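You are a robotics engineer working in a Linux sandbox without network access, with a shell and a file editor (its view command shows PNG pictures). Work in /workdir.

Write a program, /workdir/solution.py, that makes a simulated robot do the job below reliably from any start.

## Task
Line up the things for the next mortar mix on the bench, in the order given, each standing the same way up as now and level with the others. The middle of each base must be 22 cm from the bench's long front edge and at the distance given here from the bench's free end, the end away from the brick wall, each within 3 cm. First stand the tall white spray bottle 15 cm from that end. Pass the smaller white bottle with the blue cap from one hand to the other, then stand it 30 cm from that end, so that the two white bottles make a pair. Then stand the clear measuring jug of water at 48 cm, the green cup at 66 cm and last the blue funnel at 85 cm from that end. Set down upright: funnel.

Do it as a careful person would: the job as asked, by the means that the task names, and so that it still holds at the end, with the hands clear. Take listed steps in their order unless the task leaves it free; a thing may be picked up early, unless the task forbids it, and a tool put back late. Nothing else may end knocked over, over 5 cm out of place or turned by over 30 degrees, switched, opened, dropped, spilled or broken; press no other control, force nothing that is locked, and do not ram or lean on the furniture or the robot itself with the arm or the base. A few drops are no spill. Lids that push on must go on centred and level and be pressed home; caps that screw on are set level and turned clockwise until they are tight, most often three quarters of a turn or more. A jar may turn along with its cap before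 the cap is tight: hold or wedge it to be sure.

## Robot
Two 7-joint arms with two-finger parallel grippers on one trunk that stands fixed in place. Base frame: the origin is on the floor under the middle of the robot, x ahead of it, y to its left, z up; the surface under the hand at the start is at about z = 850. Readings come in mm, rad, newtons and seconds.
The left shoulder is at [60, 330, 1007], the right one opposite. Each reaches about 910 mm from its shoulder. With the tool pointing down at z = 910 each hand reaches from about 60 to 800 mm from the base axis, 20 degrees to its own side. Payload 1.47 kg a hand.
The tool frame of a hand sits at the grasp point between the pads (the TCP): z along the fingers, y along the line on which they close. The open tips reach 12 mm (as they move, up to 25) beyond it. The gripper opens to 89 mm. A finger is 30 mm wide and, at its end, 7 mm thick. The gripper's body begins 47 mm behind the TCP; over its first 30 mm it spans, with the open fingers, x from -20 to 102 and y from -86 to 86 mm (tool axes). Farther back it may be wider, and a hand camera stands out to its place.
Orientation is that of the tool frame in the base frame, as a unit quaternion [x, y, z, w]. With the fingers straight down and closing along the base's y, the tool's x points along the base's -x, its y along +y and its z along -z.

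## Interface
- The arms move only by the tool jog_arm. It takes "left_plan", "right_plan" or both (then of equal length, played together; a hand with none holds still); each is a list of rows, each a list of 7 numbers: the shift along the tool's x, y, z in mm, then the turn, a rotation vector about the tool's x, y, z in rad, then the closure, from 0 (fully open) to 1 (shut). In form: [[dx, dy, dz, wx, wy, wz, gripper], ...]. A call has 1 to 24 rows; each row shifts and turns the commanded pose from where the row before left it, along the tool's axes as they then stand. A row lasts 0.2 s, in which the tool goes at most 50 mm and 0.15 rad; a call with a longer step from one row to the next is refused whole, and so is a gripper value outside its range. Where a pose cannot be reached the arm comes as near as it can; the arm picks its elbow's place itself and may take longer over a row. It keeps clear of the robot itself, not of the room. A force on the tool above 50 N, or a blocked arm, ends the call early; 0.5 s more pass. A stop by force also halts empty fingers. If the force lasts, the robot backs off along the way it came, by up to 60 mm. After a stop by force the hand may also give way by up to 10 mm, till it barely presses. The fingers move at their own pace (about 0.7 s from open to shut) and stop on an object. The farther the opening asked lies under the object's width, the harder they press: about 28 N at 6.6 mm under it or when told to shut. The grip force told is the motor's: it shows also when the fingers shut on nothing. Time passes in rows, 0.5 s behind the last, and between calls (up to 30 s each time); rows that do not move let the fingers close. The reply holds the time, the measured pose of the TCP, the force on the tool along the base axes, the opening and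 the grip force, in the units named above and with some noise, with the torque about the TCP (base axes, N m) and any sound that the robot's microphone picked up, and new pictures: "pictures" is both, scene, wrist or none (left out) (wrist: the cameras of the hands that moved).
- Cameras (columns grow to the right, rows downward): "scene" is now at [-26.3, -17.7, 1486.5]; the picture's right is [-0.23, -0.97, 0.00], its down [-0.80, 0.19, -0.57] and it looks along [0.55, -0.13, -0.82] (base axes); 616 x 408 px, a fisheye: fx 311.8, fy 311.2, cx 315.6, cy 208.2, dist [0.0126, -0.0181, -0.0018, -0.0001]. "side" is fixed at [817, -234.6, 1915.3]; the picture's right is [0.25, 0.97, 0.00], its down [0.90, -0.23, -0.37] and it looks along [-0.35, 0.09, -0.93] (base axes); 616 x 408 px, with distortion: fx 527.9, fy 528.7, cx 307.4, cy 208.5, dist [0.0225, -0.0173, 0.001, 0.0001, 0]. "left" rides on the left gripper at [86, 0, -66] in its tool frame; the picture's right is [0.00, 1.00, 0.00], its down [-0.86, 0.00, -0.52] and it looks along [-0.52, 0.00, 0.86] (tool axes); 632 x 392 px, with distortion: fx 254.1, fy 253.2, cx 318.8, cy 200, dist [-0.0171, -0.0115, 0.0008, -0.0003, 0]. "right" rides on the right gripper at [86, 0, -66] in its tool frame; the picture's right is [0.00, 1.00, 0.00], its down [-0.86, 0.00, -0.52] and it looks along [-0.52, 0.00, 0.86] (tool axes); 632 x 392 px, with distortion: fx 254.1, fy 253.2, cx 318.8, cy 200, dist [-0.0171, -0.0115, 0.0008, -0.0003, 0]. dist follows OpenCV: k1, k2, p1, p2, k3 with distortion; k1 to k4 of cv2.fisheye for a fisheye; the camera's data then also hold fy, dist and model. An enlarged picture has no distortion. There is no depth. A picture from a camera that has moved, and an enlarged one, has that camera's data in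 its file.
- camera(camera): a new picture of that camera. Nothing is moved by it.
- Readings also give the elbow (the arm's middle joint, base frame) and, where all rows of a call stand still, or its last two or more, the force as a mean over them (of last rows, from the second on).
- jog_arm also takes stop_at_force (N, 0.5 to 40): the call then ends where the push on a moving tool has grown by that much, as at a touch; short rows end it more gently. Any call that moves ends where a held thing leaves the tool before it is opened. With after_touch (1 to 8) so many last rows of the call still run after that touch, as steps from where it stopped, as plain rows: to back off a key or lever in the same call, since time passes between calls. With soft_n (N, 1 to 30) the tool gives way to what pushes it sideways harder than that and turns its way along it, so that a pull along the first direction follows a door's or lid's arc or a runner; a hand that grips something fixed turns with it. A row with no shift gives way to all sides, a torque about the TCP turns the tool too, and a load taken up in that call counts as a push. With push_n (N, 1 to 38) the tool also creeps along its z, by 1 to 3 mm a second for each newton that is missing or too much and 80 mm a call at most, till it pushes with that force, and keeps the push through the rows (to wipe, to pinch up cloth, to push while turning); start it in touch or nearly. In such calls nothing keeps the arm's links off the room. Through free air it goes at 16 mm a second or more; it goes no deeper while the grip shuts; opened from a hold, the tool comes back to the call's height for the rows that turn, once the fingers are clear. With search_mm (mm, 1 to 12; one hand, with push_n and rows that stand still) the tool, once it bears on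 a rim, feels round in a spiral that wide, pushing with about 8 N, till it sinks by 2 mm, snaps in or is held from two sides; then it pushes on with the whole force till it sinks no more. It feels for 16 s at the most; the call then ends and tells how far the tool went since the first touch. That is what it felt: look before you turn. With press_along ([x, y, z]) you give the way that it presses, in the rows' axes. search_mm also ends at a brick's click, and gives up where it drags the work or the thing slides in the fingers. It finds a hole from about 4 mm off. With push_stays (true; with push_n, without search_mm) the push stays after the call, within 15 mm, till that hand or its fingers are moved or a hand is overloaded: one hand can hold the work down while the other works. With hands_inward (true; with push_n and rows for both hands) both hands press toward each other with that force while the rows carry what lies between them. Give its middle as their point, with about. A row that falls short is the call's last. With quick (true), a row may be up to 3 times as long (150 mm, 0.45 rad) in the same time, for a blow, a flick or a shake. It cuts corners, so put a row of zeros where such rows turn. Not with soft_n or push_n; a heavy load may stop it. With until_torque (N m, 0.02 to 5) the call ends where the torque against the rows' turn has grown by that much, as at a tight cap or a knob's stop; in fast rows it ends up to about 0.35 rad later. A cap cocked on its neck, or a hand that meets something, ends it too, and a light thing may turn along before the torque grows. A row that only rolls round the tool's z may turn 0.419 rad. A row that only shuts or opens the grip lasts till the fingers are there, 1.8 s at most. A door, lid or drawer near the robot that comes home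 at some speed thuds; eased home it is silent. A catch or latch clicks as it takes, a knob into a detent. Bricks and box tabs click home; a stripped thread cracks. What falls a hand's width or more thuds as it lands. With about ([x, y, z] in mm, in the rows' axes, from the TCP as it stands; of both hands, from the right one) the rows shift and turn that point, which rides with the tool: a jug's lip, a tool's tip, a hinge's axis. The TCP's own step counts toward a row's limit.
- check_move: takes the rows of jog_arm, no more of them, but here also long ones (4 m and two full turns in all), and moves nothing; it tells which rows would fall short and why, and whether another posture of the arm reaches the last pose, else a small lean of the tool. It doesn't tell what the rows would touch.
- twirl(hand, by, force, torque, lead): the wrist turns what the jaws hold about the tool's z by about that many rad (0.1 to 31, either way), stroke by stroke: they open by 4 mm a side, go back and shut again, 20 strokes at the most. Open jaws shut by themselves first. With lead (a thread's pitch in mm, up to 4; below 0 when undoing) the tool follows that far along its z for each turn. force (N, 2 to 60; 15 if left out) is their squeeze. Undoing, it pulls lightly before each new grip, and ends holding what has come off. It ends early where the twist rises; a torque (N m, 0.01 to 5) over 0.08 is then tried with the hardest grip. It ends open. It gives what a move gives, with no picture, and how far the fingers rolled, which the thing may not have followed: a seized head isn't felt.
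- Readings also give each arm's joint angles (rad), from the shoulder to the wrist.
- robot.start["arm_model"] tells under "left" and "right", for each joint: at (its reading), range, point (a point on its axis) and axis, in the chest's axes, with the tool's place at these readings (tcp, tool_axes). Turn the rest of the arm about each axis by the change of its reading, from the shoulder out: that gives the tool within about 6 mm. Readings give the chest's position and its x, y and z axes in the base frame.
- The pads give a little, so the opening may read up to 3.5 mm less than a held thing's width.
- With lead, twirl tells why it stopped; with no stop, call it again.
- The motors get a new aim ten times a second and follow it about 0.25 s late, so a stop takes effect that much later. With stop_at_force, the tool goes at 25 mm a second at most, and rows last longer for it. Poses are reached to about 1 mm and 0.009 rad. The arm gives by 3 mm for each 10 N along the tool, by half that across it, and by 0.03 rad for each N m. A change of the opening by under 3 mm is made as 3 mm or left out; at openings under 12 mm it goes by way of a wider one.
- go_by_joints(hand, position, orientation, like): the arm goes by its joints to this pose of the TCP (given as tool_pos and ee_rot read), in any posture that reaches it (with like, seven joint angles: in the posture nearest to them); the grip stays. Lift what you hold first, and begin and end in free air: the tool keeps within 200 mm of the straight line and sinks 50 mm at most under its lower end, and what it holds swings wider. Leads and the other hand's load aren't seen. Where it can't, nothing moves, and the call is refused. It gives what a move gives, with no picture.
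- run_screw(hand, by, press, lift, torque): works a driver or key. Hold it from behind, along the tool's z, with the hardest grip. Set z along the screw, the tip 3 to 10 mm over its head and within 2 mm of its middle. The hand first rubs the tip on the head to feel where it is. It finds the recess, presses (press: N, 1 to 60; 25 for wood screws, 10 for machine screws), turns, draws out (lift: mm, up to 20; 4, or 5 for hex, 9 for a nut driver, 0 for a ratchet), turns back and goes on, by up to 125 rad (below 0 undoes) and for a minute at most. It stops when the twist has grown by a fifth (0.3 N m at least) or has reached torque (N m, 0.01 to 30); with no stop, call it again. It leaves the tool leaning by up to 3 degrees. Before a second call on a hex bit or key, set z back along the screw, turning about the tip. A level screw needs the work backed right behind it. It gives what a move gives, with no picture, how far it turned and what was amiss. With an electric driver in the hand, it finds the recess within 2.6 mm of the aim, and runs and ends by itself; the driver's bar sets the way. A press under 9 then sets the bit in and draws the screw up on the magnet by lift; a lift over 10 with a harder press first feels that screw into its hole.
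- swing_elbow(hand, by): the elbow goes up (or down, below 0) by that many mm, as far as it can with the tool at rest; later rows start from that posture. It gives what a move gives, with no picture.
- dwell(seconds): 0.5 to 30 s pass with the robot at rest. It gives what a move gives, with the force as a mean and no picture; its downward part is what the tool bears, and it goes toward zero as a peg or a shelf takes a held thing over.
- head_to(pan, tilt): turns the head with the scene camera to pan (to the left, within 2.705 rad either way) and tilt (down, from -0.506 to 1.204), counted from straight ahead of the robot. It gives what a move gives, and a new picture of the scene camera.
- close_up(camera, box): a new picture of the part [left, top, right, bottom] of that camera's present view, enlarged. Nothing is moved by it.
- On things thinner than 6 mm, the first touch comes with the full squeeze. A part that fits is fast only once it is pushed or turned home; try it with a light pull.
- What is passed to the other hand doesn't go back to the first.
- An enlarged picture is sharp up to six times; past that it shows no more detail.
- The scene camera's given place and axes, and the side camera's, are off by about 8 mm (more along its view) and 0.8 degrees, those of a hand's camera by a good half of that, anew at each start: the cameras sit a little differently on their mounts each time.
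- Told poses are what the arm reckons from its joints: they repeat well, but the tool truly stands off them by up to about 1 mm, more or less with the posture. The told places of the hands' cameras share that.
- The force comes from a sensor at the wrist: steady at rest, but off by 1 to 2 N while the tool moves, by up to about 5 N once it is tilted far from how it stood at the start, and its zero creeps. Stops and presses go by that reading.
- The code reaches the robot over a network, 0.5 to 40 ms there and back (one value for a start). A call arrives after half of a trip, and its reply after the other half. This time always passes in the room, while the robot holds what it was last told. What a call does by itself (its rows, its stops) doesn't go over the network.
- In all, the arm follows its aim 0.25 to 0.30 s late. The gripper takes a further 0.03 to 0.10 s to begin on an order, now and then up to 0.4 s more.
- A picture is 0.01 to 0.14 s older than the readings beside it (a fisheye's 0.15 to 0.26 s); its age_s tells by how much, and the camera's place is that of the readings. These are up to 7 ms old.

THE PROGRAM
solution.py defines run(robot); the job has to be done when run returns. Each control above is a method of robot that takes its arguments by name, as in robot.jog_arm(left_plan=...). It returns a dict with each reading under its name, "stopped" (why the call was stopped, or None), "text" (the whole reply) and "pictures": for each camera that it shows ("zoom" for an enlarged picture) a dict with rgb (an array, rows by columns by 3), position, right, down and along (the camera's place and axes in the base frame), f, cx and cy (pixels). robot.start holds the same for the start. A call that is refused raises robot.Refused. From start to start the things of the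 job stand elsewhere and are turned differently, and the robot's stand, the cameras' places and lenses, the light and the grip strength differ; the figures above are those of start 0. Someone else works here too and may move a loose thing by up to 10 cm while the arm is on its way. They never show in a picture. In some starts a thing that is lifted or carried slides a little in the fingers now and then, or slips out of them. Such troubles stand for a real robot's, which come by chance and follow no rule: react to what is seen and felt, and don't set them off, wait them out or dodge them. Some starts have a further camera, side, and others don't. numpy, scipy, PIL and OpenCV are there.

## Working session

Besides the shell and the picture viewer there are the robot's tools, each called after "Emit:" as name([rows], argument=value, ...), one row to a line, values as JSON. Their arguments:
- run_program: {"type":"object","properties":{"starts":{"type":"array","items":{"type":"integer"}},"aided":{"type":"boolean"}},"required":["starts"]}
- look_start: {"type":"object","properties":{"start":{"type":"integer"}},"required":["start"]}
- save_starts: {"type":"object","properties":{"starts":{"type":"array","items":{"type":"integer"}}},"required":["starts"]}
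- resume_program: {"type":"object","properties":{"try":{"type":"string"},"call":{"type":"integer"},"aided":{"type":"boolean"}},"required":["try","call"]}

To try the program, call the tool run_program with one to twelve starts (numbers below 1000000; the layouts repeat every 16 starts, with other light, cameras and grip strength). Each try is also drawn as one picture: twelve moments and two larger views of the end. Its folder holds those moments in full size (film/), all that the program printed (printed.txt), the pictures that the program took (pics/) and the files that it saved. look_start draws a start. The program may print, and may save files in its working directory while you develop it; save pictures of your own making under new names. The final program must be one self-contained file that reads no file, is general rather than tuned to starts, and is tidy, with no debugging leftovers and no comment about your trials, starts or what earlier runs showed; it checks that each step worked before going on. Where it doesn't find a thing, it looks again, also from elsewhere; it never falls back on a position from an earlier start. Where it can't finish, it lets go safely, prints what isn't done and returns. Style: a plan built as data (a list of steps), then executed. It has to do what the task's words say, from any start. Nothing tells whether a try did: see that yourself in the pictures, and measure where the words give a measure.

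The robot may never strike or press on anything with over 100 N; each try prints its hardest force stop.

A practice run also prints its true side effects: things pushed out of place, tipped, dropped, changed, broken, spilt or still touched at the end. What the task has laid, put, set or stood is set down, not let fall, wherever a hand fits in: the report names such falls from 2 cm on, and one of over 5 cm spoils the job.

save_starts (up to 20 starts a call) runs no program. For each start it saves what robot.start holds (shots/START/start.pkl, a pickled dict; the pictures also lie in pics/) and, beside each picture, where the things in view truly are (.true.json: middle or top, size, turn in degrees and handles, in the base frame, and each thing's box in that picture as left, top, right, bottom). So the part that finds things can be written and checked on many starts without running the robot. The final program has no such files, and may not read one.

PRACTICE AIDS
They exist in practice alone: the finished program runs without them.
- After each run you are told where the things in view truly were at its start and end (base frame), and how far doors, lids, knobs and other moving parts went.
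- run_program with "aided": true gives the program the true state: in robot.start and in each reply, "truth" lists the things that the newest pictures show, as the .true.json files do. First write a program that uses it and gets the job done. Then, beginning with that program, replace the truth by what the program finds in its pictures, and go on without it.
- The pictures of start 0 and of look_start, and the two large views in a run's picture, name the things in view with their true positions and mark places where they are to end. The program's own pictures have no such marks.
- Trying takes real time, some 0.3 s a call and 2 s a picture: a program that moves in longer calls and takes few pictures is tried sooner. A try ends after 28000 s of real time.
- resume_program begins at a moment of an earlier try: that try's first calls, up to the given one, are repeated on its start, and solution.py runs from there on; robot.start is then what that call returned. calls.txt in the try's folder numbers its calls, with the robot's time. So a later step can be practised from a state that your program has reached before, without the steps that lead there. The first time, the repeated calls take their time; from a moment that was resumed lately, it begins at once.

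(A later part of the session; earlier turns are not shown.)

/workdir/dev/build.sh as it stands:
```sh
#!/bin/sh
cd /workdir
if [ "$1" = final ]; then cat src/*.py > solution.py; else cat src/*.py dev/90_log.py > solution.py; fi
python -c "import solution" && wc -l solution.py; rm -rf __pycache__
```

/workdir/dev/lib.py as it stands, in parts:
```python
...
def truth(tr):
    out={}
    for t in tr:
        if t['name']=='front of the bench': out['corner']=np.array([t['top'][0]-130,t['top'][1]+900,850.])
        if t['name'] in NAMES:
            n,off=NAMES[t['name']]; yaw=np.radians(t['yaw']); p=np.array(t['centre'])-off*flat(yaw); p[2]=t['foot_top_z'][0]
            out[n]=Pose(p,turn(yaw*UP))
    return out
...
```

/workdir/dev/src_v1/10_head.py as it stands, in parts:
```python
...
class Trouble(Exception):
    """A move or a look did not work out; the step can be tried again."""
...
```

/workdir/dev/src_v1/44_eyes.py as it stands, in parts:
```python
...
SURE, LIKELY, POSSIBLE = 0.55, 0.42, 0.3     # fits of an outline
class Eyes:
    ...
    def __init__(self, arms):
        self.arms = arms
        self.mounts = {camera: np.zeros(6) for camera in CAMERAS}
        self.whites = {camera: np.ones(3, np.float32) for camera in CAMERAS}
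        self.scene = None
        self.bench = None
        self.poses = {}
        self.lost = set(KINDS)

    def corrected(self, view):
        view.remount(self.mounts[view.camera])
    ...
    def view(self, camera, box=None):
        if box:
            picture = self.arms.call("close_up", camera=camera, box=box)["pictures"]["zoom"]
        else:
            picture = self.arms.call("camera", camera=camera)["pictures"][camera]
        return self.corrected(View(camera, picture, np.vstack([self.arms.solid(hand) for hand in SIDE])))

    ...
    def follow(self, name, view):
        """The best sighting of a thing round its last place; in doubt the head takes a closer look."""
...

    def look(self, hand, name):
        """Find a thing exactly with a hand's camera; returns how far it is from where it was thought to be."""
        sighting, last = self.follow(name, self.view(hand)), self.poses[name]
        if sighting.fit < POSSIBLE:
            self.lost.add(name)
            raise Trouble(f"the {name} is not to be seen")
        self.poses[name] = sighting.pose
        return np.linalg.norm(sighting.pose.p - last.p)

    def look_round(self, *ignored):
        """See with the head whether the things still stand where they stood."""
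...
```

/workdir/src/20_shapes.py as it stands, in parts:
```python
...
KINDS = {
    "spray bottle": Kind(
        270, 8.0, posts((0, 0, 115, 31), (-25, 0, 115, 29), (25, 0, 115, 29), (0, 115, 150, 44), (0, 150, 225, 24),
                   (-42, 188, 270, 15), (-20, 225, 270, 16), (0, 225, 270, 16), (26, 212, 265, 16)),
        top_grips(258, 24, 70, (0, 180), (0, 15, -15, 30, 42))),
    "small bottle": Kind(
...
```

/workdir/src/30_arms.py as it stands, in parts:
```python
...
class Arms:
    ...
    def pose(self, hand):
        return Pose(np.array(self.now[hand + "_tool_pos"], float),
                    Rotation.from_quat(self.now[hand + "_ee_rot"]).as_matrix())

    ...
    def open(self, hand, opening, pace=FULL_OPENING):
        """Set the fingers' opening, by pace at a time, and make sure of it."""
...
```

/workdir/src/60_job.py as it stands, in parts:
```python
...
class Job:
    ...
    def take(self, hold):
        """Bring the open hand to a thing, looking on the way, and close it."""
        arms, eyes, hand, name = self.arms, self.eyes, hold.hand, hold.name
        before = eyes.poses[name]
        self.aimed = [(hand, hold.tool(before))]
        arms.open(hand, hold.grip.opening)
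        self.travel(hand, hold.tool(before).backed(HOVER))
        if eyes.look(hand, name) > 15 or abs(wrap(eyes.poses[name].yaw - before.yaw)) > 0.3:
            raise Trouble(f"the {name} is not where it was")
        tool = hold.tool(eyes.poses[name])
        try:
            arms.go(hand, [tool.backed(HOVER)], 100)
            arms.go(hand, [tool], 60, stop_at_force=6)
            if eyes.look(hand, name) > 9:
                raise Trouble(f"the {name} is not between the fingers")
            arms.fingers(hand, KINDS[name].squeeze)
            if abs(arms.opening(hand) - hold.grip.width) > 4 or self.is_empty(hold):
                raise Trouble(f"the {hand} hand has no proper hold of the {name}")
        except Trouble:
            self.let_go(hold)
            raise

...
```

```bash
cd /workdir; cat > dev/sum.sh <<'EOF'
#!/bin/sh
# compact summary of runs: dev/sum.sh 014
for d in /workdir/runs/$1_*; do echo "#### $(basename $d)"; 
grep -v "^    \. \|trigger\|bottle cap" $d/log.txt | awk '
/^==|^   take|^   gripped|^   route room|^   let go|^   found|^calibrate|^clearness|^   meeting|^tour \(0|^Done|^   check/ {next}
/^untwist/ {u++; next}
/^     see/ { if ($0 ~ /fit 0\.[0-4]/ || $0 ~ /shift [1-9][0-9]/) print; next }
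/truth.*moved \[ *-?[0-3]\. +-?[0-3]\. +-?[0-9]+\.\] tilt [01] / {next}
/^END/ {e=e " " $0; next}
/^sim/ {print substr($0,1,30), "untwists", u; next}
{print}
END {gsub(/END |tilt 0|  +/," ",e); print e}'; done
EOF
chmod +x dev/sum.sh; dev/sum.sh 014
```

```text
#### 014_start16
bench (array([-1.,  1.,  0.]), np.float64(0.0))
     see 77 small bottle left fit 0.47 seen 1.5 shift 1 err [1. 1. 0.] 0
      * truth cup moved [75. 37.  0.] tilt 0 z [850.0, 935.0] t 191.0
     see 131 cup right fit 0.65 seen 2.0 shift 84 err [1. 0. 0.] 0
cup: the cup is not where it was
sim 251.9 real 598 cpu 56 {'he untwists 3
  spray bottle [-1. -0. 0.]    small bottle [-2. 1. 0.]    jug [-4. 0. 0.]    cup [-1. -1. 0.]    funnel [1. 2. 0.]  
#### 014_start17
bench (array([-0.3, -2.1,  0. ]), np.float64(0.15))
     see 78 small bottle left fit 0.48 seen 1.4 shift 1 err [ 1. -1.  1.] 0
     see 82 small bottle left fit 0.35 seen 0.9 shift 0 err [ 1. -1.  1.] 0
sim 239.1 real 613 cpu 48 {'he untwists 2
  spray bottle [-3. 0. 0.]    small bottle [ 0. -1. 0.]    jug [-3. 1. 0.]    cup [ 1. -1. 0.]    funnel [2. 2. 0.]  
#### 014_start18
bench (array([-2.4, -2.1,  0. ]), np.float64(0.15))
     see 76 small bottle left fit 0.40 seen 1.4 shift 1 err [-2. -1.  5.] 0
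      * truth cup moved [-2. -4.  2.] tilt 0 z [851.0, 938.0] t 191.3
sim 236.3 real 570 cpu 58 {'he untwists 2
  spray bottle [-4. -2. 0.]    small bottle [ 2. -2. 0.]    jug [-2. -1. 0.]    cup [ 0. -5. 0.]    funnel [-0. -1. 0.]  
#### 014_start31
bench (array([1., 1., 0.]), np.float64(0.0))
     see 78 small bottle left fit 0.48 seen 1.5 shift 2 err [ 1. -0.  1.] 0
sim 230.0 real 572 cpu 51 {'he untwists 2
  spray bottle [ 0. -2. 0.]    small bottle [-2. 2. 0.]    jug [-1. 2. 0.]    cup [-1. 1. 0.]    funnel [1. 1. 0.]  
#### 014_start38
bench (array([1.9, 3.4, 0. ]), np.float64(-0.3))
     see 48 spray bottle scene fit 0.68 seen 0.9 shift 10 err [10.  5.  0.] 2
     see 63 spray bottle scene fit 0.68 seen 0.9 shift 10 err [10.  5.  0.] -0
     see 77 small bottle left fit 0.44 seen 1.5 shift 1 err [-1. -0.  1.] 0
     see 114 spray bottle scene fit 0.69 seen 0.9 shift 11 err [11.  6.  0.] -0
     see 125 spray bottle scene fit 0.68 seen 0.9 shift 11 err [11.  6.  0.] -0
     see 137 spray bottle scene fit 0.69 seen 0.9 shift 11 err [11.  6.  0.] -0
     see 149 spray bottle scene fit 0.68 seen 0.9 shift 10 err [10.  5.  0.] -0
     see 161 spray bottle scene fit 0.68 seen 0.9 shift 11 err [11.  6.  0.] -0
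     see 176 spray bottle scene fit 0.68 seen 0.9 shift 11 err [11.  6.  0.] -0
sim 236.8 real 541 cpu 62 {'he untwists 2
  spray bottle [ 0. -0. 0.]    small bottle [2. 2. 0.]    jug [-2. 4. 0.]    cup [-2. 1. 0.]    funnel [-2. 4. 0.]  
#### 014_start46
bench (array([-2.3, -1.9,  0. ]), np.float64(0.15))
     see 132 cup right fit 0.48 seen 1.6 shift 1 err [ 1. -2.  0.] 0
sim 231.9 real 549 cpu 47 {'he untwists 2
  spray bottle [-1. -4. 0.]    small bottle [-4. -1. 0.]    jug [-4. 1. 0.]    cup [-2. -4. 0.]    funnel [1. 0. 0.]  
```

```bash
cd /workdir; cat > dev/ed.py <<'EOF'
def sub(f, a, b):
    f='/workdir/src/'+f
    s=open(f).read(); assert s.count(a)==1, (f, a, s.count(a)); open(f,'w').write(s.replace(a,b))
EOF
python - <<'EOF'
import sys; sys.path.insert(0,'dev')
from ed import sub
f='44_eyes.py'
sub(f,'''        self.lost = set(KINDS)
''','''        self.lost = set(KINDS)
        self.by_head = {}        # where the head, which is less exact than the hands, last saw each thing
''')
sub(f,'''    def look(self, hand, name):
        """Find a thing exactly with a hand's camera; returns how far it is from where it was thought to be."""
        sighting, last = self.follow(name, self.view(hand)), self.poses[name]
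        if sighting.fit < POSSIBLE:
            self.lost.add(name)
            raise Trouble(f"the {name} is not to be seen")
        self.poses[name] = sighting.pose
        return np.linalg.norm(sighting.pose.p - last.p)
''','''    def look(self, hand, name, must_show=True):
        """Find a thing exactly with a hand's camera; returns how far it is from where it was thought to be."""
        sighting, last = self.follow(name, self.view(hand)), self.poses[name]
        if sighting.fit > POSSIBLE:
            self.poses[name] = sighting.pose
        elif must_show:
            self.lost.add(name)
            raise Trouble(f"the {name} is not to be seen")
        return np.linalg.norm(self.poses[name].p - last.p)
''')
sub(f,'''                self.lost.add(name)
            elif np.linalg.norm(sighting.pose.p - self.poses[name].p) > 14:
                self.poses[name] = sighting.pose''','''                self.lost.add(name)
                continue
            place = sighting.pose.p
            if np.linalg.norm(place - self.poses[name].p) > 14 and np.linalg.norm(place - self.by_head.get(name, 0)) > 8:
                self.poses[name] = sighting.pose
            self.by_head[name] = place''')
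f='60_job.py'
sub(f,'''if eyes.look(hand, name) > 15 or abs''','''if eyes.look(hand, name, must_show=not self.hold) > 12 or abs''')
sub(f,'''if eyes.look(hand, name) > 9:''','''if eyes.look(hand, name, must_show=False) > 9:''')
EOF
dev/build.sh
```

```text
1413 solution.py
```

Emit:
run_program(starts=[22,23,24,26,27,28,29,32,35,36,37,41], aided=true)

```text
start 22: the program ran to its end; ended at 264 s after 176 calls; force stops 0; side effects: none; picture: runs/015_start22/film.png
truly, at the start (base frame, mm): spray bottle middle [413.0, 160.0, 985.0], turned -90.0 degrees; front of the bench top [440.0, -350.0, 850.0], turned -90.0 degrees; plasticiser bottle middle [402.0, -371.0, 932.0], turned 8.0 degrees; measuring jug middle [604.0, -159.0, 922.0], turned -90.0 degrees; mixing cup middle [515.0, -386.0, 893.0], turned 85.0 degrees; funnel middle [390.0, -74.0, 912.0], turned -90.0 degrees; spray bottle trigger middle [413.0, 197.0, 1075.0], turned to -0.0 degrees (shut 0.0, open 20.0); bottle cap middle [402.0, -371.0, 1010.0], turned 8.0 degrees; bench scale tare button middle [716.0, 150.0, 914.0], slid to -0.0 (shut 0.0, open 2.0)
truly, at the end (base frame, mm): spray bottle middle [527.0, 402.0, 985.0], turned -90.0 degrees; front of the bench top [440.0, -350.0, 850.0], turned -90.0 degrees; plasticiser bottle middle [527.0, 253.0, 932.0], turned 8.0 degrees; measuring jug middle [527.0, 60.0, 922.0], turned -87.0 degrees; mixing cup middle [527.0, -108.0, 893.0], turned 86.0 degrees; funnel middle [527.0, -309.0, 912.0], turned -90.0 degrees; spray bottle trigger middle [527.0, 439.0, 1075.0], turned to -0.0 degrees (shut 0.0, open 20.0); bottle cap middle [527.0, 253.0, 1010.0], turned 8.0 degrees
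truly, parts that move: spray bottle trigger turns from 0 (shut) to 20 (open) degrees: -0 at the start, -0 to -0 on the way, -0 at the end; bench scale tare button slides from 0 (shut) to 2 (open) mm: -0 at the start, -0 to -0 on the way, -0 at the end; power isolator turns from -90 (shut) to 0 (open) degrees: 0 at the start, 0 to 0 on the way, 0 at the end; belt direction switch turns from -40 (shut) to 40 (open) degrees: 40 at the start, 40 to 40 on the way, 40 at the end; belt speed dial turns from -60 (shut) to 60 (open) degrees: 0 at the start, 0 to 0 on the way, 0 at the end; start button slides from 0 (shut) to 5 (open) mm: -0 at the start, -0 to -0 on the way, -0 at the end; stop button slides from 0 (shut) to 5 (open) mm: -0 at the start, -0 to -0 on the way, -0 at the end; emergency stop slides from 0 (shut) to 8 (open) mm: 0 at the start, 0 to 0 on the way, 0 at the end

start 23: the program did not end by itself; ended at 31 s after 26 calls; force stops 0; side effects: none; picture: runs/015_start23/film.png
truly, at the start (base frame, mm): spray bottle middle [515.0, 225.0, 985.0], turned -90.0 degrees; front of the bench top [490.0, -350.0, 850.0], turned -90.0 degrees; plasticiser bottle middle [576.0, -305.0, 932.0], turned 163.0 degrees; measuring jug middle [646.0, -117.0, 922.0], turned -90.0 degrees; mixing cup middle [573.0, -452.0, 893.0], turned 18.0 degrees; funnel middle [440.0, -75.0, 912.0], turned -90.0 degrees; spray bottle trigger middle [515.0, 262.0, 1075.0], turned to -0.0 degrees (shut 0.0, open 20.0); bottle cap middle [576.0, -305.0, 1010.0], turned 163.0 degrees
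truly, at the end (base frame, mm): spray bottle middle [515.0, 225.0, 985.0], turned -90.0 degrees; front of the bench top [490.0, -350.0, 850.0], turned -90.0 degrees; plasticiser bottle middle [576.0, -305.0, 932.0], turned 163.0 degrees; measuring jug middle [646.0, -117.0, 922.0], turned -90.0 degrees; mixing cup middle [573.0, -452.0, 893.0], turned 18.0 degrees; funnel middle [440.0, -75.0, 912.0], turned -90.0 degrees; spray bottle trigger middle [515.0, 262.0, 1075.0], turned to -0.0 degrees (shut 0.0, open 20.0); bottle cap middle [576.0, -305.0, 1010.0], turned 163.0 degrees
truly, parts that move: spray bottle trigger turns from 0 (shut) to 20 (open) degrees: -0 at the start, -0 to -0 on the way, -0 at the end; bench scale tare button slides from 0 (shut) to 2 (open) mm: -0 at the start, -0 to -0 on the way, -0 at the end

start 24: the program ran to its end; ended at 257 s after 179 calls; force stops 0; side effects: none; picture: runs/015_start24/film.png
truly, at the start (base frame, mm): spray bottle middle [491.0, 4.0, 985.0], turned -90.0 degrees; front of the bench top [440.0, -450.0, 850.0], turned -90.0 degrees; plasticiser bottle middle [359.0, -461.0, 932.0], turned 88.0 degrees; measuring jug middle [655.0, -196.0, 922.0], turned -90.0 degrees; mixing cup middle [513.0, -565.0, 893.0], turned 33.0 degrees; funnel middle [390.0, -152.0, 912.0], turned -90.0 degrees; spray bottle trigger middle [491.0, 41.0, 1075.0], turned to -0.0 degrees (shut 0.0, open 20.0); bottle cap middle [359.0, -461.0, 1010.0], turned 88.0 degrees; bench scale tare button middle [716.0, 50.0, 914.0], slid to -0.0 (shut 0.0, open 2.0)
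truly, at the end (base frame, mm): spray bottle middle [529.0, 303.0, 985.0], turned -90.0 degrees; front of the bench top [440.0, -450.0, 850.0], turned -90.0 degrees; plasticiser bottle middle [527.0, 150.0, 932.0], turned 89.0 degrees; measuring jug middle [528.0, -45.0, 922.0], turned -88.0 degrees; mixing cup middle [527.0, -213.0, 893.0], turned 33.0 degrees; funnel middle [530.0, -410.0, 912.0], turned -90.0 degrees; spray bottle trigger middle [529.0, 340.0, 1075.0], turned to -0.0 degrees (shut 0.0, open 20.0); bottle cap middle [527.0, 150.0, 1010.0], turned 89.0 degrees
truly, parts that move: spray bottle trigger turns from 0 (shut) to 20 (open) degrees: -0 at the start, -0 to -0 on the way, -0 at the end; bench scale tare button slides from 0 (shut) to 2 (open) mm: -0 at the start, -0 to -0 on the way, -0 at the end; power isolator turns from -90 (shut) to 0 (open) degrees: 0 at the start, 0 to 0 on the way, 0 at the end; belt direction switch turns from -40 (shut) to 40 (open) degrees: 40 at the start, 40 to 40 on the way, 40 at the end; start button slides from 0 (shut) to 5 (open) mm: -0 at the start, -0 to -0 on the way, -0 at the end; stop button slides from 0 (shut) to 5 (open) mm: -0 at the start, -0 to -0 on the way, -0 at the end; belt speed dial turns from -60 (shut) to 60 (open) degrees: 0 at the start, 0 to 0 on the way, 0 at the end; mortar pump slides from 0 (shut) to 35 (open) mm: -0 at the start, -0 to -0 on the way, -0 at the end

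start 26: the program ran to its end; ended at 268 s after 194 calls; force stops 0; side effects: none; picture: runs/015_start26/film.png
truly, at the start (base frame, mm): spray bottle middle [626.0, 197.0, 985.0], turned -90.0 degrees; front of the bench top [540.0, -350.0, 850.0], turned -90.0 degrees; plasticiser bottle middle [632.0, -235.0, 932.0], turned 105.0 degrees; measuring jug middle [779.0, -110.0, 922.0], turned -90.0 degrees; mixing cup middle [562.0, -398.0, 893.0], turned -51.0 degrees; funnel middle [480.0, -51.0, 912.0], turned 94.0 degrees; bottle cap middle [632.0, -235.0, 1010.0], turned 105.0 degrees; spray bottle trigger middle [626.0, 233.0, 1075.0], turned to -0.0 degrees (shut 0.0, open 20.0)
truly, at the end (base frame, mm): spray bottle middle [630.0, 396.0, 985.0], turned -92.0 degrees; front of the bench top [540.0, -350.0, 850.0], turned -90.0 degrees; plasticiser bottle middle [624.0, 247.0, 932.0], turned 104.0 degrees; measuring jug middle [630.0, 54.0, 922.0], turned -90.0 degrees; mixing cup middle [629.0, -113.0, 893.0], turned -55.0 degrees; funnel middle [631.0, -292.0, 912.0], turned 94.0 degrees; spray bottle trigger middle [631.0, 432.0, 1075.0], turned to -0.0 degrees (shut 0.0, open 20.0); bottle cap middle [624.0, 247.0, 1010.0], turned 104.0 degrees
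truly, parts that move: spray bottle trigger turns from 0 (shut) to 20 (open) degrees: -0 at the start, -0 to -0 on the way, -0 at the end; bench scale tare button slides from 0 (shut) to 2 (open) mm: -0 at the start, -0 to -0 on the way, -0 at the end; belt direction switch turns from -40 (shut) to 40 (open) degrees: 40 at the start, 40 to 40 on the way, 40 at the end; belt speed dial turns from -60 (shut) to 60 (open) degrees: 0 at the start, 0 to 0 on the way, 0 at the end; power isolator turns from -90 (shut) to 0 (open) degrees: 0 at the start, 0 to 0 on the way, 0 at the end; agitator switch turns from -40 (shut) to 40 (open) degrees: -40 at the start, -40 to -40 on the way, -40 at the end; stop button slides from 0 (shut) to 5 (open) mm: -0 at the start, -0 to -0 on the way, -0 at the end; count reset button slides from 0 (shut) to 5 (open) mm: -0 at the start, -0 to -0 on the way, -0 at the end

start 27: the program ran to its end; ended at 287 s after 207 calls; force stops 0; side effects: none; picture: runs/015_start27/film.png
truly, at the start (base frame, mm): spray bottle middle [413.0, 193.0, 985.0], turned -90.0 degrees; front of the bench top [490.0, -400.0, 850.0], turned -90.0 degrees; plasticiser bottle middle [437.0, -246.0, 932.0], turned -39.0 degrees; measuring jug middle [696.0, -166.0, 922.0], turned -90.0 degrees; mixing cup middle [469.0, -422.0, 893.0], turned 9.0 degrees; funnel middle [424.0, -69.0, 912.0], turned -29.0 degrees; spray bottle trigger middle [413.0, 230.0, 1075.0], turned to -0.0 degrees (shut 0.0, open 20.0); bottle cap middle [437.0, -246.0, 1010.0], turned -39.0 degrees
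truly, at the end (base frame, mm): spray bottle middle [582.0, 353.0, 985.0], turned -90.0 degrees; front of the bench top [490.0, -400.0, 850.0], turned -90.0 degrees; plasticiser bottle middle [582.0, 201.0, 932.0], turned -43.0 degrees; measuring jug middle [578.0, 5.0, 922.0], turned -91.0 degrees; mixing cup middle [580.0, -159.0, 893.0], turned 7.0 degrees; funnel middle [587.0, -354.0, 912.0], turned -29.0 degrees; spray bottle trigger middle [582.0, 390.0, 1075.0], turned to -0.0 degrees (shut 0.0, open 20.0); bottle cap middle [582.0, 201.0, 1010.0], turned -43.0 degrees
truly, parts that move: spray bottle trigger turns from 0 (shut) to 20 (open) degrees: -0 at the start, -0 to -0 on the way, -0 at the end; bench scale tare button slides from 0 (shut) to 2 (open) mm: -0 at the start, -0 to -0 on the way, -0 at the end; power isolator turns from -90 (shut) to 0 (open) degrees: 0 at the start, 0 to 0 on the way, 0 at the end; belt direction switch turns from -40 (shut) to 40 (open) degrees: 40 at the start, 40 to 40 on the way, 40 at the end; start button slides from 0 (shut) to 5 (open) mm: -0 at the start, -0 to -0 on the way, -0 at the end; stop button slides from 0 (shut) to 5 (open) mm: -0 at the start, -0 to -0 on the way, -0 at the end; belt speed dial turns from -60 (shut) to 60 (open) degrees: 0 at the start, 0 to 0 on the way, 0 at the end; count reset button slides from 0 (shut) to 5 (open) mm: -0 at the start, -0 to -0 on the way, -0 at the end

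start 28: the program ran to its end; ended at 250 s after 179 calls; force stops 0; side effects: none; picture: runs/015_start28/film.png
truly, at the start (base frame, mm): spray bottle middle [476.0, 72.0, 985.0], turned -90.0 degrees; front of the bench top [490.0, -450.0, 850.0], turned -90.0 degrees; plasticiser bottle middle [434.0, -462.0, 932.0], turned 95.0 degrees; measuring jug middle [697.0, -227.0, 922.0], turned -90.0 degrees; mixing cup middle [585.0, -576.0, 893.0], turned 72.0 degrees; funnel middle [440.0, -165.0, 912.0], turned -90.0 degrees; spray bottle trigger middle [476.0, 109.0, 1075.0], turned to -0.0 degrees (shut 0.0, open 20.0); bottle cap middle [434.0, -462.0, 1010.0], turned 95.0 degrees
truly, at the end (base frame, mm): spray bottle middle [576.0, 303.0, 985.0], turned -90.0 degrees; front of the bench top [490.0, -450.0, 850.0], turned -90.0 degrees; plasticiser bottle middle [576.0, 150.0, 932.0], turned 96.0 degrees; measuring jug middle [575.0, -44.0, 922.0], turned -93.0 degrees; mixing cup middle [580.0, -212.0, 893.0], turned 72.0 degrees; funnel middle [582.0, -407.0, 912.0], turned -90.0 degrees; spray bottle trigger middle [576.0, 340.0, 1075.0], turned to -0.0 degrees (shut 0.0, open 20.0); bottle cap middle [576.0, 150.0, 1010.0], turned 96.0 degrees
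truly, parts that move: spray bottle trigger turns from 0 (shut) to 20 (open) degrees: -0 at the start, -0 to -0 on the way, -0 at the end; bench scale tare button slides from 0 (shut) to 2 (open) mm: -0 at the start, -0 to -0 on the way, -0 at the end; power isolator turns from -90 (shut) to 0 (open) degrees: 0 at the start, 0 to 0 on the way, 0 at the end; belt direction switch turns from -40 (shut) to 40 (open) degrees: 40 at the start, 40 to 40 on the way, 40 at the end; belt speed dial turns from -60 (shut) to 60 (open) degrees: 0 at the start, 0 to 0 on the way, 0 at the end; start button slides from 0 (shut) to 5 (open) mm: -0 at the start, -0 to -0 on the way, -0 at the end; stop button slides from 0 (shut) to 5 (open) mm: -0 at the start, -0 to -0 on the way, -0 at the end; count reset button slides from 0 (shut) to 5 (open) mm: -0 at the start, -0 to -0 on the way, -0 at the end

start 29: the program ran to its end; ended at 254 s after 180 calls; force stops 0; side effects: none; picture: runs/015_start29/film.png
truly, at the start (base frame, mm): spray bottle middle [457.0, 61.0, 985.0], turned -90.0 degrees; front of the bench top [490.0, -450.0, 850.0], turned -90.0 degrees; plasticiser bottle middle [552.0, -404.0, 932.0], turned 83.0 degrees; measuring jug middle [669.0, -274.0, 922.0], turned -90.0 degrees; mixing cup middle [512.0, -610.0, 893.0], turned 126.0 degrees; funnel middle [440.0, -171.0, 912.0], turned -90.0 degrees; spray bottle trigger middle [457.0, 98.0, 1075.0], turned to -0.0 degrees (shut 0.0, open 20.0); bottle cap middle [552.0, -404.0, 1010.0], turned 83.0 degrees
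truly, at the end (base frame, mm): spray bottle middle [576.0, 303.0, 985.0], turned -90.0 degrees; front of the bench top [490.0, -450.0, 850.0], turned -90.0 degrees; plasticiser bottle middle [581.0, 150.0, 932.0], turned 79.0 degrees; measuring jug middle [577.0, -45.0, 922.0], turned -89.0 degrees; mixing cup middle [579.0, -212.0, 893.0], turned 123.0 degrees; funnel middle [581.0, -411.0, 912.0], turned -90.0 degrees; spray bottle trigger middle [576.0, 339.0, 1075.0], turned to -0.0 degrees (shut 0.0, open 20.0); bottle cap middle [581.0, 150.0, 1010.0], turned 79.0 degrees
truly, parts that move: spray bottle trigger turns from 0 (shut) to 20 (open) degrees: -0 at the start, -0 to -0 on the way, -0 at the end; bench scale tare button slides from 0 (shut) to 2 (open) mm: -0 at the start, -0 to -0 on the way, -0 at the end; belt speed dial turns from -60 (shut) to 60 (open) degrees: 0 at the start, 0 to 0 on the way, 0 at the end; belt direction switch turns from -40 (shut) to 40 (open) degrees: 40 at the start, 40 to 40 on the way, 40 at the end; agitator switch turns from -40 (shut) to 40 (open) degrees: -40 at the start, -40 to -40 on the way, -40 at the end; emergency stop slides from 0 (shut) to 8 (open) mm: 0 at the start, 0 to 0 on the way, 0 at the end; power isolator turns from -90 (shut) to 0 (open) degrees: 0 at the start, 0 to 0 on the way, 0 at the end; count reset button slides from 0 (shut) to 5 (open) mm: -0 at the start, -0 to -0 on the way, -0 at the end

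start 32: the program ran to its end; ended at 272 s after 179 calls; force stops 0; side effects: none; picture: runs/015_start32/film.png
truly, at the start (base frame, mm): spray bottle middle [524.0, -43.0, 985.0], turned -90.0 degrees; front of the bench top [440.0, -450.0, 850.0], turned -90.0 degrees; plasticiser bottle middle [526.0, -365.0, 932.0], turned -39.0 degrees; measuring jug middle [665.0, -216.0, 922.0], turned -90.0 degrees; mixing cup middle [447.0, -552.0, 893.0], turned 2.0 degrees; funnel middle [390.0, -166.0, 912.0], turned -90.0 degrees; spray bottle trigger middle [524.0, -6.0, 1075.0], turned to -0.0 degrees (shut 0.0, open 20.0); bottle cap middle [526.0, -365.0, 1010.0], turned -39.0 degrees
truly, at the end (base frame, mm): spray bottle middle [527.0, 301.0, 985.0], turned -90.0 degrees; front of the bench top [440.0, -450.0, 850.0], turned -90.0 degrees; plasticiser bottle middle [530.0, 148.0, 932.0], turned -39.0 degrees; measuring jug middle [526.0, -45.0, 922.0], turned -88.0 degrees; mixing cup middle [527.0, -214.0, 893.0], turned 1.0 degrees; funnel middle [529.0, -411.0, 912.0], turned -90.0 degrees; spray bottle trigger middle [528.0, 337.0, 1075.0], turned to -0.0 degrees (shut 0.0, open 20.0); bottle cap middle [530.0, 148.0, 1010.0], turned -39.0 degrees
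truly, parts that move: spray bottle trigger turns from 0 (shut) to 20 (open) degrees: -0 at the start, -0 to -0 on the way, -0 at the end; bench scale tare button slides from 0 (shut) to 2 (open) mm: -0 at the start, -0 to -0 on the way, -0 at the end; power isolator turns from -90 (shut) to 0 (open) degrees: 0 at the start, 0 to 0 on the way, 0 at the end; belt direction switch turns from -40 (shut) to 40 (open) degrees: 40 at the start, 40 to 40 on the way, 40 at the end; belt speed dial turns from -60 (shut) to 60 (open) degrees: 0 at the start, 0 to 0 on the way, 0 at the end; agitator switch turns from -40 (shut) to 40 (open) degrees: -40 at the start, -40 to -40 on the way, -40 at the end; count reset button slides from 0 (shut) to 5 (open) mm: -0 at the start, -0 to -0 on the way, -0 at the end; emergency stop slides from 0 (shut) to 8 (open) mm: 0 at the start, 0 to 0 on the way, 0 at the end

start 35: the program ran to its end; ended at 253 s after 173 calls; force stops 0; side effects: none; picture: runs/015_start35/film.png
truly, at the start (base frame, mm): spray bottle middle [384.0, 324.0, 985.0], turned -90.0 degrees; front of the bench top [490.0, -350.0, 850.0], turned -90.0 degrees; plasticiser bottle middle [437.0, -225.0, 932.0], turned 95.0 degrees; measuring jug middle [714.0, -117.0, 922.0], turned -90.0 degrees; mixing cup middle [544.0, -460.0, 893.0], turned -55.0 degrees; funnel middle [409.0, -70.0, 912.0], turned -86.0 degrees; bottle cap middle [437.0, -225.0, 1010.0], turned 95.0 degrees; spray bottle trigger middle [384.0, 360.0, 1075.0], turned to -0.0 degrees (shut 0.0, open 20.0)
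truly, at the end (base frame, mm): spray bottle middle [579.0, 401.0, 985.0], turned -90.0 degrees; front of the bench top [490.0, -350.0, 850.0], turned -90.0 degrees; plasticiser bottle middle [576.0, 248.0, 932.0], turned 96.0 degrees; measuring jug middle [578.0, 54.0, 922.0], turned -91.0 degrees; mixing cup middle [578.0, -114.0, 893.0], turned -59.0 degrees; funnel middle [583.0, -311.0, 912.0], turned -86.0 degrees; spray bottle trigger middle [579.0, 438.0, 1075.0], turned to -0.0 degrees (shut 0.0, open 20.0); bottle cap middle [576.0, 248.0, 1010.0], turned 96.0 degrees
truly, parts that move: spray bottle trigger turns from 0 (shut) to 20 (open) degrees: -0 at the start, -0 to -0 on the way, -0 at the end; bench scale tare button slides from 0 (shut) to 2 (open) mm: -0 at the start, -0 to -0 on the way, -0 at the end; power isolator turns from -90 (shut) to 0 (open) degrees: 0 at the start, 0 to 0 on the way, 0 at the end; belt direction switch turns from -40 (shut) to 40 (open) degrees: 40 at the start, 40 to 40 on the way, 40 at the end; start button slides from 0 (shut) to 5 (open) mm: -0 at the start, -0 to -0 on the way, -0 at the end; stop button slides from 0 (shut) to 5 (open) mm: -0 at the start, -0 to -0 on the way, -0 at the end; belt speed dial turns from -60 (shut) to 60 (open) degrees: 0 at the start, 0 to 0 on the way, 0 at the end; count reset button slides from 0 (shut) to 5 (open) mm: -0 at the start, -0 to -0 on the way, -0 at the end

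start 36: the program ran to its end; ended at 288 s after 195 calls; force stops 0; side effects: none; picture: runs/015_start36/film.png
truly, at the start (base frame, mm): spray bottle middle [476.0, 199.0, 985.0], turned -90.0 degrees; front of the bench top [490.0, -350.0, 850.0], turned -90.0 degrees; plasticiser bottle middle [580.0, -337.0, 932.0], turned -120.0 degrees; measuring jug middle [708.0, -149.0, 922.0], turned -90.0 degrees; mixing cup middle [529.0, -477.0, 893.0], turned -126.0 degrees; funnel middle [440.0, -85.0, 912.0], turned -90.0 degrees; spray bottle trigger middle [476.0, 236.0, 1075.0], turned to -0.0 degrees (shut 0.0, open 20.0); bottle cap middle [580.0, -337.0, 1010.0], turned -120.0 degrees
truly, at the end (base frame, mm): spray bottle middle [579.0, 402.0, 985.0], turned -90.0 degrees; front of the bench top [490.0, -350.0, 850.0], turned -90.0 degrees; plasticiser bottle middle [578.0, 250.0, 932.0], turned -120.0 degrees; measuring jug middle [576.0, 56.0, 922.0], turned -89.0 degrees; mixing cup middle [578.0, -113.0, 893.0], turned -126.0 degrees; funnel middle [580.0, -309.0, 912.0], turned -89.0 degrees; spray bottle trigger middle [579.0, 438.0, 1075.0], turned to -0.0 degrees (shut 0.0, open 20.0); bottle cap middle [578.0, 250.0, 1010.0], turned -120.0 degrees
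truly, parts that move: spray bottle trigger turns from 0 (shut) to 20 (open) degrees: -0 at the start, -0 to -0 on the way, -0 at the end; bench scale tare button slides from 0 (shut) to 2 (open) mm: -0 at the start, -0 to -0 on the way, -0 at the end; belt speed dial turns from -60 (shut) to 60 (open) degrees: 0 at the start, 0 to 0 on the way, 0 at the end; agitator switch turns from -40 (shut) to 40 (open) degrees: -40 at the start, -40 to -40 on the way, -40 at the end; belt direction switch turns from -40 (shut) to 40 (open) degrees: 40 at the start, 40 to 40 on the way, 40 at the end; emergency stop slides from 0 (shut) to 8 (open) mm: 0 at the start, 0 to 0 on the way, 0 at the end; count reset button slides from 0 (shut) to 5 (open) mm: -0 at the start, -0 to -0 on the way, -0 at the end; power isolator turns from -90 (shut) to 0 (open) degrees: 0 at the start, 0 to 0 on the way, 0 at the end

start 37: the program ran to its end; ended at 261 s after 177 calls; force stops 0; side effects: none; picture: runs/015_start37/film.png
truly, at the start (base frame, mm): spray bottle middle [657.0, 5.0, 985.0], turned -90.0 degrees; front of the bench top [540.0, -400.0, 850.0], turned -90.0 degrees; plasticiser bottle middle [477.0, -254.0, 932.0], turned 4.0 degrees; measuring jug middle [773.0, -144.0, 922.0], turned -90.0 degrees; mixing cup middle [579.0, -472.0, 893.0], turned 33.0 degrees; funnel middle [490.0, -90.0, 912.0], turned -90.0 degrees; bottle cap middle [477.0, -254.0, 1010.0], turned 4.0 degrees; spray bottle trigger middle [657.0, 42.0, 1075.0], turned to -0.0 degrees (shut 0.0, open 20.0)
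truly, at the end (base frame, mm): spray bottle middle [630.0, 353.0, 985.0], turned -89.0 degrees; front of the bench top [540.0, -400.0, 850.0], turned -90.0 degrees; plasticiser bottle middle [630.0, 201.0, 932.0], turned 2.0 degrees; measuring jug middle [629.0, 10.0, 922.0], turned -90.0 degrees; mixing cup middle [628.0, -160.0, 893.0], turned 35.0 degrees; funnel middle [630.0, -359.0, 912.0], turned -90.0 degrees; spray bottle trigger middle [630.0, 389.0, 1075.0], turned to -0.0 degrees (shut 0.0, open 20.0); bottle cap middle [630.0, 201.0, 1010.0], turned 2.0 degrees
truly, parts that move: spray bottle trigger turns from 0 (shut) to 20 (open) degrees: -0 at the start, -0 to -0 on the way, -0 at the end; bench scale tare button slides from 0 (shut) to 2 (open) mm: -0 at the start, -0 to -0 on the way, -0 at the end; power isolator turns from -90 (shut) to 0 (open) degrees: 0 at the start, 0 to 0 on the way, 0 at the end; mortar pump slides from 0 (shut) to 35 (open) mm: -0 at the start, -0 to -0 on the way, -0 at the end; start button slides from 0 (shut) to 5 (open) mm: -0 at the start, -0 to -0 on the way, -0 at the end; belt direction switch turns from -40 (shut) to 40 (open) degrees: 40 at the start, 40 to 40 on the way, 40 at the end; stop button slides from 0 (shut) to 5 (open) mm: -0 at the start, -0 to -0 on the way, -0 at the end; belt speed dial turns from -60 (shut) to 60 (open) degrees: 0 at the start, 0 to 0 on the way, 0 at the end

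start 41: the program ran to its end; ended at 260 s after 177 calls; force stops 0; side effects: none; picture: runs/015_start41/film.png
truly, at the start (base frame, mm): spray bottle middle [597.0, 134.0, 985.0], turned -90.0 degrees; front of the bench top [490.0, -350.0, 850.0], turned -90.0 degrees; plasticiser bottle middle [509.0, -262.0, 932.0], turned 54.0 degrees; measuring jug middle [639.0, -183.0, 922.0], turned -90.0 degrees; mixing cup middle [569.0, -453.0, 893.0], turned -18.0 degrees; funnel middle [408.0, 5.0, 912.0], turned 94.0 degrees; bottle cap middle [509.0, -262.0, 1010.0], turned 54.0 degrees
truly, at the end (base frame, mm): spray bottle middle [579.0, 402.0, 985.0], turned -90.0 degrees; front of the bench top [490.0, -350.0, 850.0], turned -90.0 degrees; plasticiser bottle middle [582.0, 251.0, 932.0], turned 52.0 degrees; measuring jug middle [577.0, 54.0, 922.0], turned -91.0 degrees; mixing cup middle [576.0, -109.0, 893.0], turned -18.0 degrees; funnel middle [578.0, -288.0, 912.0], turned 102.0 degrees; spray bottle trigger middle [579.0, 439.0, 1075.0], turned to -0.0 degrees (shut 0.0, open 20.0); bottle cap middle [582.0, 251.0, 1010.0], turned 52.0 degrees
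truly, parts that move: spray bottle trigger turns from 0 (shut) to 20 (open) degrees: -0 at the start, -0 to -0 on the way, -0 at the end; bench scale tare button slides from 0 (shut) to 2 (open) mm: -0 at the start, -0 to -0 on the way, -0 at the end; belt direction switch turns from -40 (shut) to 40 (open) degrees: 40 at the start, 40 to 40 on the way, 40 at the end; belt speed dial turns from -60 (shut) to 60 (open) degrees: 0 at the start, 0 to 0 on the way, 0 at the end; power isolator turns from -90 (shut) to 0 (open) degrees: 0 at the start, 0 to 0 on the way, 0 at the end; agitator switch turns from -40 (shut) to 40 (open) degrees: -40 at the start, -40 to -40 on the way, -40 at the end; emergency stop slides from 0 (shut) to 8 (open) mm: 0 at the start, 0 to 0 on the way, 0 at the end; count reset button slides from 0 (shut) to 5 (open) mm: -0 at the start, -0 to -0 on the way, -0 at the end
```

```bash
cd /workdir; dev/sum.sh 015
```

```text
#### 015_start22
bench (array([-4.4,  1.8,  0. ]), np.float64(0.15))
      * truth jug moved [  1.   0. -27.] tilt 2 z [849.0, 999.0] t 190.7
sim 263.0 real 708 cpu 44 {'he untwists 2
  spray bottle [-3. -0. 0.]    small bottle [-3. 3. 0.]    jug [-4. 4. 0.]    cup [-3. 2. 0.]    funnel [-3. 1. 0.]  
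#### 015_start23
bench (array([-3.9, -1.1,  0. ]), np.float64(0.3))

#### 015_start24
bench (array([-1., -1.,  0.]), np.float64(0.0))
sim 256.4 real 734 cpu 48 {'he untwists 2
  spray bottle [-1. 0. 0.]    small bottle [-3. 0. 0.]    jug [-3. -1. 0.]    cup [-3. -3. 0.]    funnel [0. 0. 0.]  
#### 015_start26
bench (array([-2.4, -3.9,  0. ]), np.float64(0.15))
     see 97 small bottle left fit 0.59 seen 0.9 shift 10 err [6. 0. 2.] 0
     see 118 small bottle left fit 0.44 seen 1.8 shift 2 err [ 2. -1.  0.] 0
      * truth cup moved [ 0. -4.  1.] tilt 1 z [850.0, 937.0] t 217.3
sim 267.4 real 756 cpu 51 {'he untwists 2
  spray bottle [-0. -6. 0.]    small bottle [-6. -3. 0.]    jug [ 0. -2. 0.]    cup [-1. -3. 0.]    funnel [ 2. -2. 0.]  
#### 015_start27
bench (array([3. , 2.2, 0. ]), np.float64(-0.45))
   STOP 66 stopped in row 5 (right hand): the held thing left the tool; the commanded pose is now the measured one
small bottle: the right hand stopped 1 mm short (stopped in row 5 (right hand): the held thing left the tool; the commanded pose is now the measured one)
     see 95 small bottle left fit 0.39 seen 1.4 shift 1 err [-1. -1.  3.] 0
     see 99 small bottle left fit 0.39 seen 0.8 shift 2 err [ 1. -1.  3.] 0
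jug: the jug is not where it was
     see 164 cup right fit 0.42 seen 1.7 shift 3 err [-2. -2.  0.] 0
sim 286.1 real 827 cpu 56 {'he untwists 2
  spray bottle [2. 0. 0.]    small bottle [2. 1. 0.]    jug [-2. -1. 0.]    cup [0. 1. 0.]    funnel [-2. 1. 0.]  
#### 015_start28
bench (array([-2.2, -0.1,  0. ]), np.float64(0.15))
     see 65 cup scene fit 0.35 seen 0.5 shift 2 err [-0. -2.  0.] 0
     see 165 cup scene fit 0.30 seen 0.5 shift 0 err [ 0. -0.  0.] 0
sim 249.3 real 721 cpu 49 {'he untwists 2
  spray bottle [-4. 0. 0.]    small bottle [-4. 0. 0.]    jug [-4. 0. 0.]    cup [ 0. -2. 0.]    funnel [2. 3. 0.]  
#### 015_start29
bench (array([-3.3, -1.1,  0. ]), np.float64(0.3))
     see 77 small bottle left fit 0.46 seen 1.4 shift 1 err [-1.  0.  3.] 0
      * truth jug moved [  0.   0. -22.] tilt 2 z [848.0, 1000.0] t 173.7
     see 135 cup right fit 0.37 seen 1.5 shift 0 err [ 2. -1.  0.] 0
sim 253.7 real 764 cpu 52 {'he untwists 3
  spray bottle [-4. 0. 0.]    small bottle [1. 0. 0.]    jug [-3. -1. 0.]    cup [-1. -2. 0.]    funnel [ 1. -1. 0.]  
#### 015_start32
bench (array([-1., -1.,  0.]), np.float64(0.0))
     see 77 small bottle left fit 0.39 seen 1.5 shift 3 err [ 1. -1. -0.] 0
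     see 81 small bottle left fit 0.39 seen 0.9 shift 2 err [ 3.  0. -0.] 0
sim 271.4 real 728 cpu 48 {'he untwists 2
  spray bottle [-3. -2. 0.]    small bottle [ 0. -2. 0.]    jug [-5. -1. 0.]    cup [-3. -4. 0.]    funnel [-1. -1. 0.]  
#### 015_start35
bench (array([-3.9, -3.1,  0. ]), np.float64(0.3))
sim 252.1 real 712 cpu 45 {'he untwists 2
  spray bottle [-1. -2. 0.]    small bottle [-4. -2. 0.]    jug [-2. -2. 0.]    cup [-2. -4. 0.]    funnel [ 2. -1. 0.]  
#### 015_start36
bench (array([-2.4, -0.1,  0. ]), np.float64(0.15))
jug: the jug is not where it was
      * truth funnel moved [ 27. -95.   0.] tilt 0 z [850.0, 975.0] t 247.2
     see 165 funnel right fit 0.71 seen 1.7 shift 99 err [ 0. -1.  0.] 0
funnel: the funnel is not where it was
sim 286.5 real 780 cpu 51 {'he untwists 3
  spray bottle [-1. -0. 0.]    small bottle [-2. 0. 0.]    jug [-4. 0. 0.]    cup [-2. -3. 0.]    funnel [-0. 1. 0.]  
#### 015_start37
bench (array([-1.,  1.,  0.]), np.float64(0.0))
     see 77 small bottle left fit 0.47 seen 1.4 shift 3 err [-0. -1.  1.] 0
sim 260.8 real 735 cpu 49 {'he untwists 2
  spray bottle [0. 1. 0.]    small bottle [0. 1. 0.]    jug [-1. 4. 0.]    cup [-2. 0. 0.]    funnel [0. 1. 0.]  
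#### 015_start41
bench (array([-2.4, -0.1,  0. ]), np.float64(0.15))
     see 77 small bottle left fit 0.37 seen 1.4 shift 1 err [-4. -0.  5.] 0
     see 81 small bottle left fit 0.39 seen 0.8 shift 3 err [-1.  1.  5.] 0
sim 259.9 real 791 cpu 48 {'he untwists 2
  spray bottle [-1. -0. 0.]    small bottle [2. 1. 0.]    jug [-3. -2. 0.]    cup [-4. 1. 0.]    funnel [0. 2. 0.]  
```

```bash
cd /workdir; cat runs/015_start23/printed.txt; cat runs/015_start23/log.txt; tail -3 runs/015_start23/calls.txt; free -m; cat /sys/fs/cgroup/memory.max /sys/fs/cgroup/memory.peak /sys/fs/cgroup/memory.events 2>/dev/null; dmesg 2>/dev/null | tail; df -h /workdir; du -sh runs
```

```text
untwist left [ 330.  420. 1230.] [-0.2 -0.4 -0.3  1.7  0.3  2.  -1.9]
untwist right [ 330. -420. 1230.] [-0.2 -0.4 -0.3  1.7  0.3  2.  -1.9]
tour (0, 0, 0) {'jug', 'small bottle', 'cup', 'funnel', 'spray bottle'}
calibrate 3877
clearness 0.48
bench (array([-3.9, -1.1,  0. ]), np.float64(0.3))
   found spray bottle 0.75 seen 3.9 err [-0.  0.  0.] 0
   found small bottle 0.77 seen 5.3 err [-0.  0.  0.] 0
24 31.1 s close_up
25 31.1 s close_up
26 31.1 s close_up
               total        used        free      shared  buff/cache   available
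Mem:            3984         417        3112          13         680        3567
Swap:              0           0           0
Filesystem      Size  Used Avail Use% Mounted on
/dev/vda        252G  3.2G   78G   4% /
1.8G	runs
```

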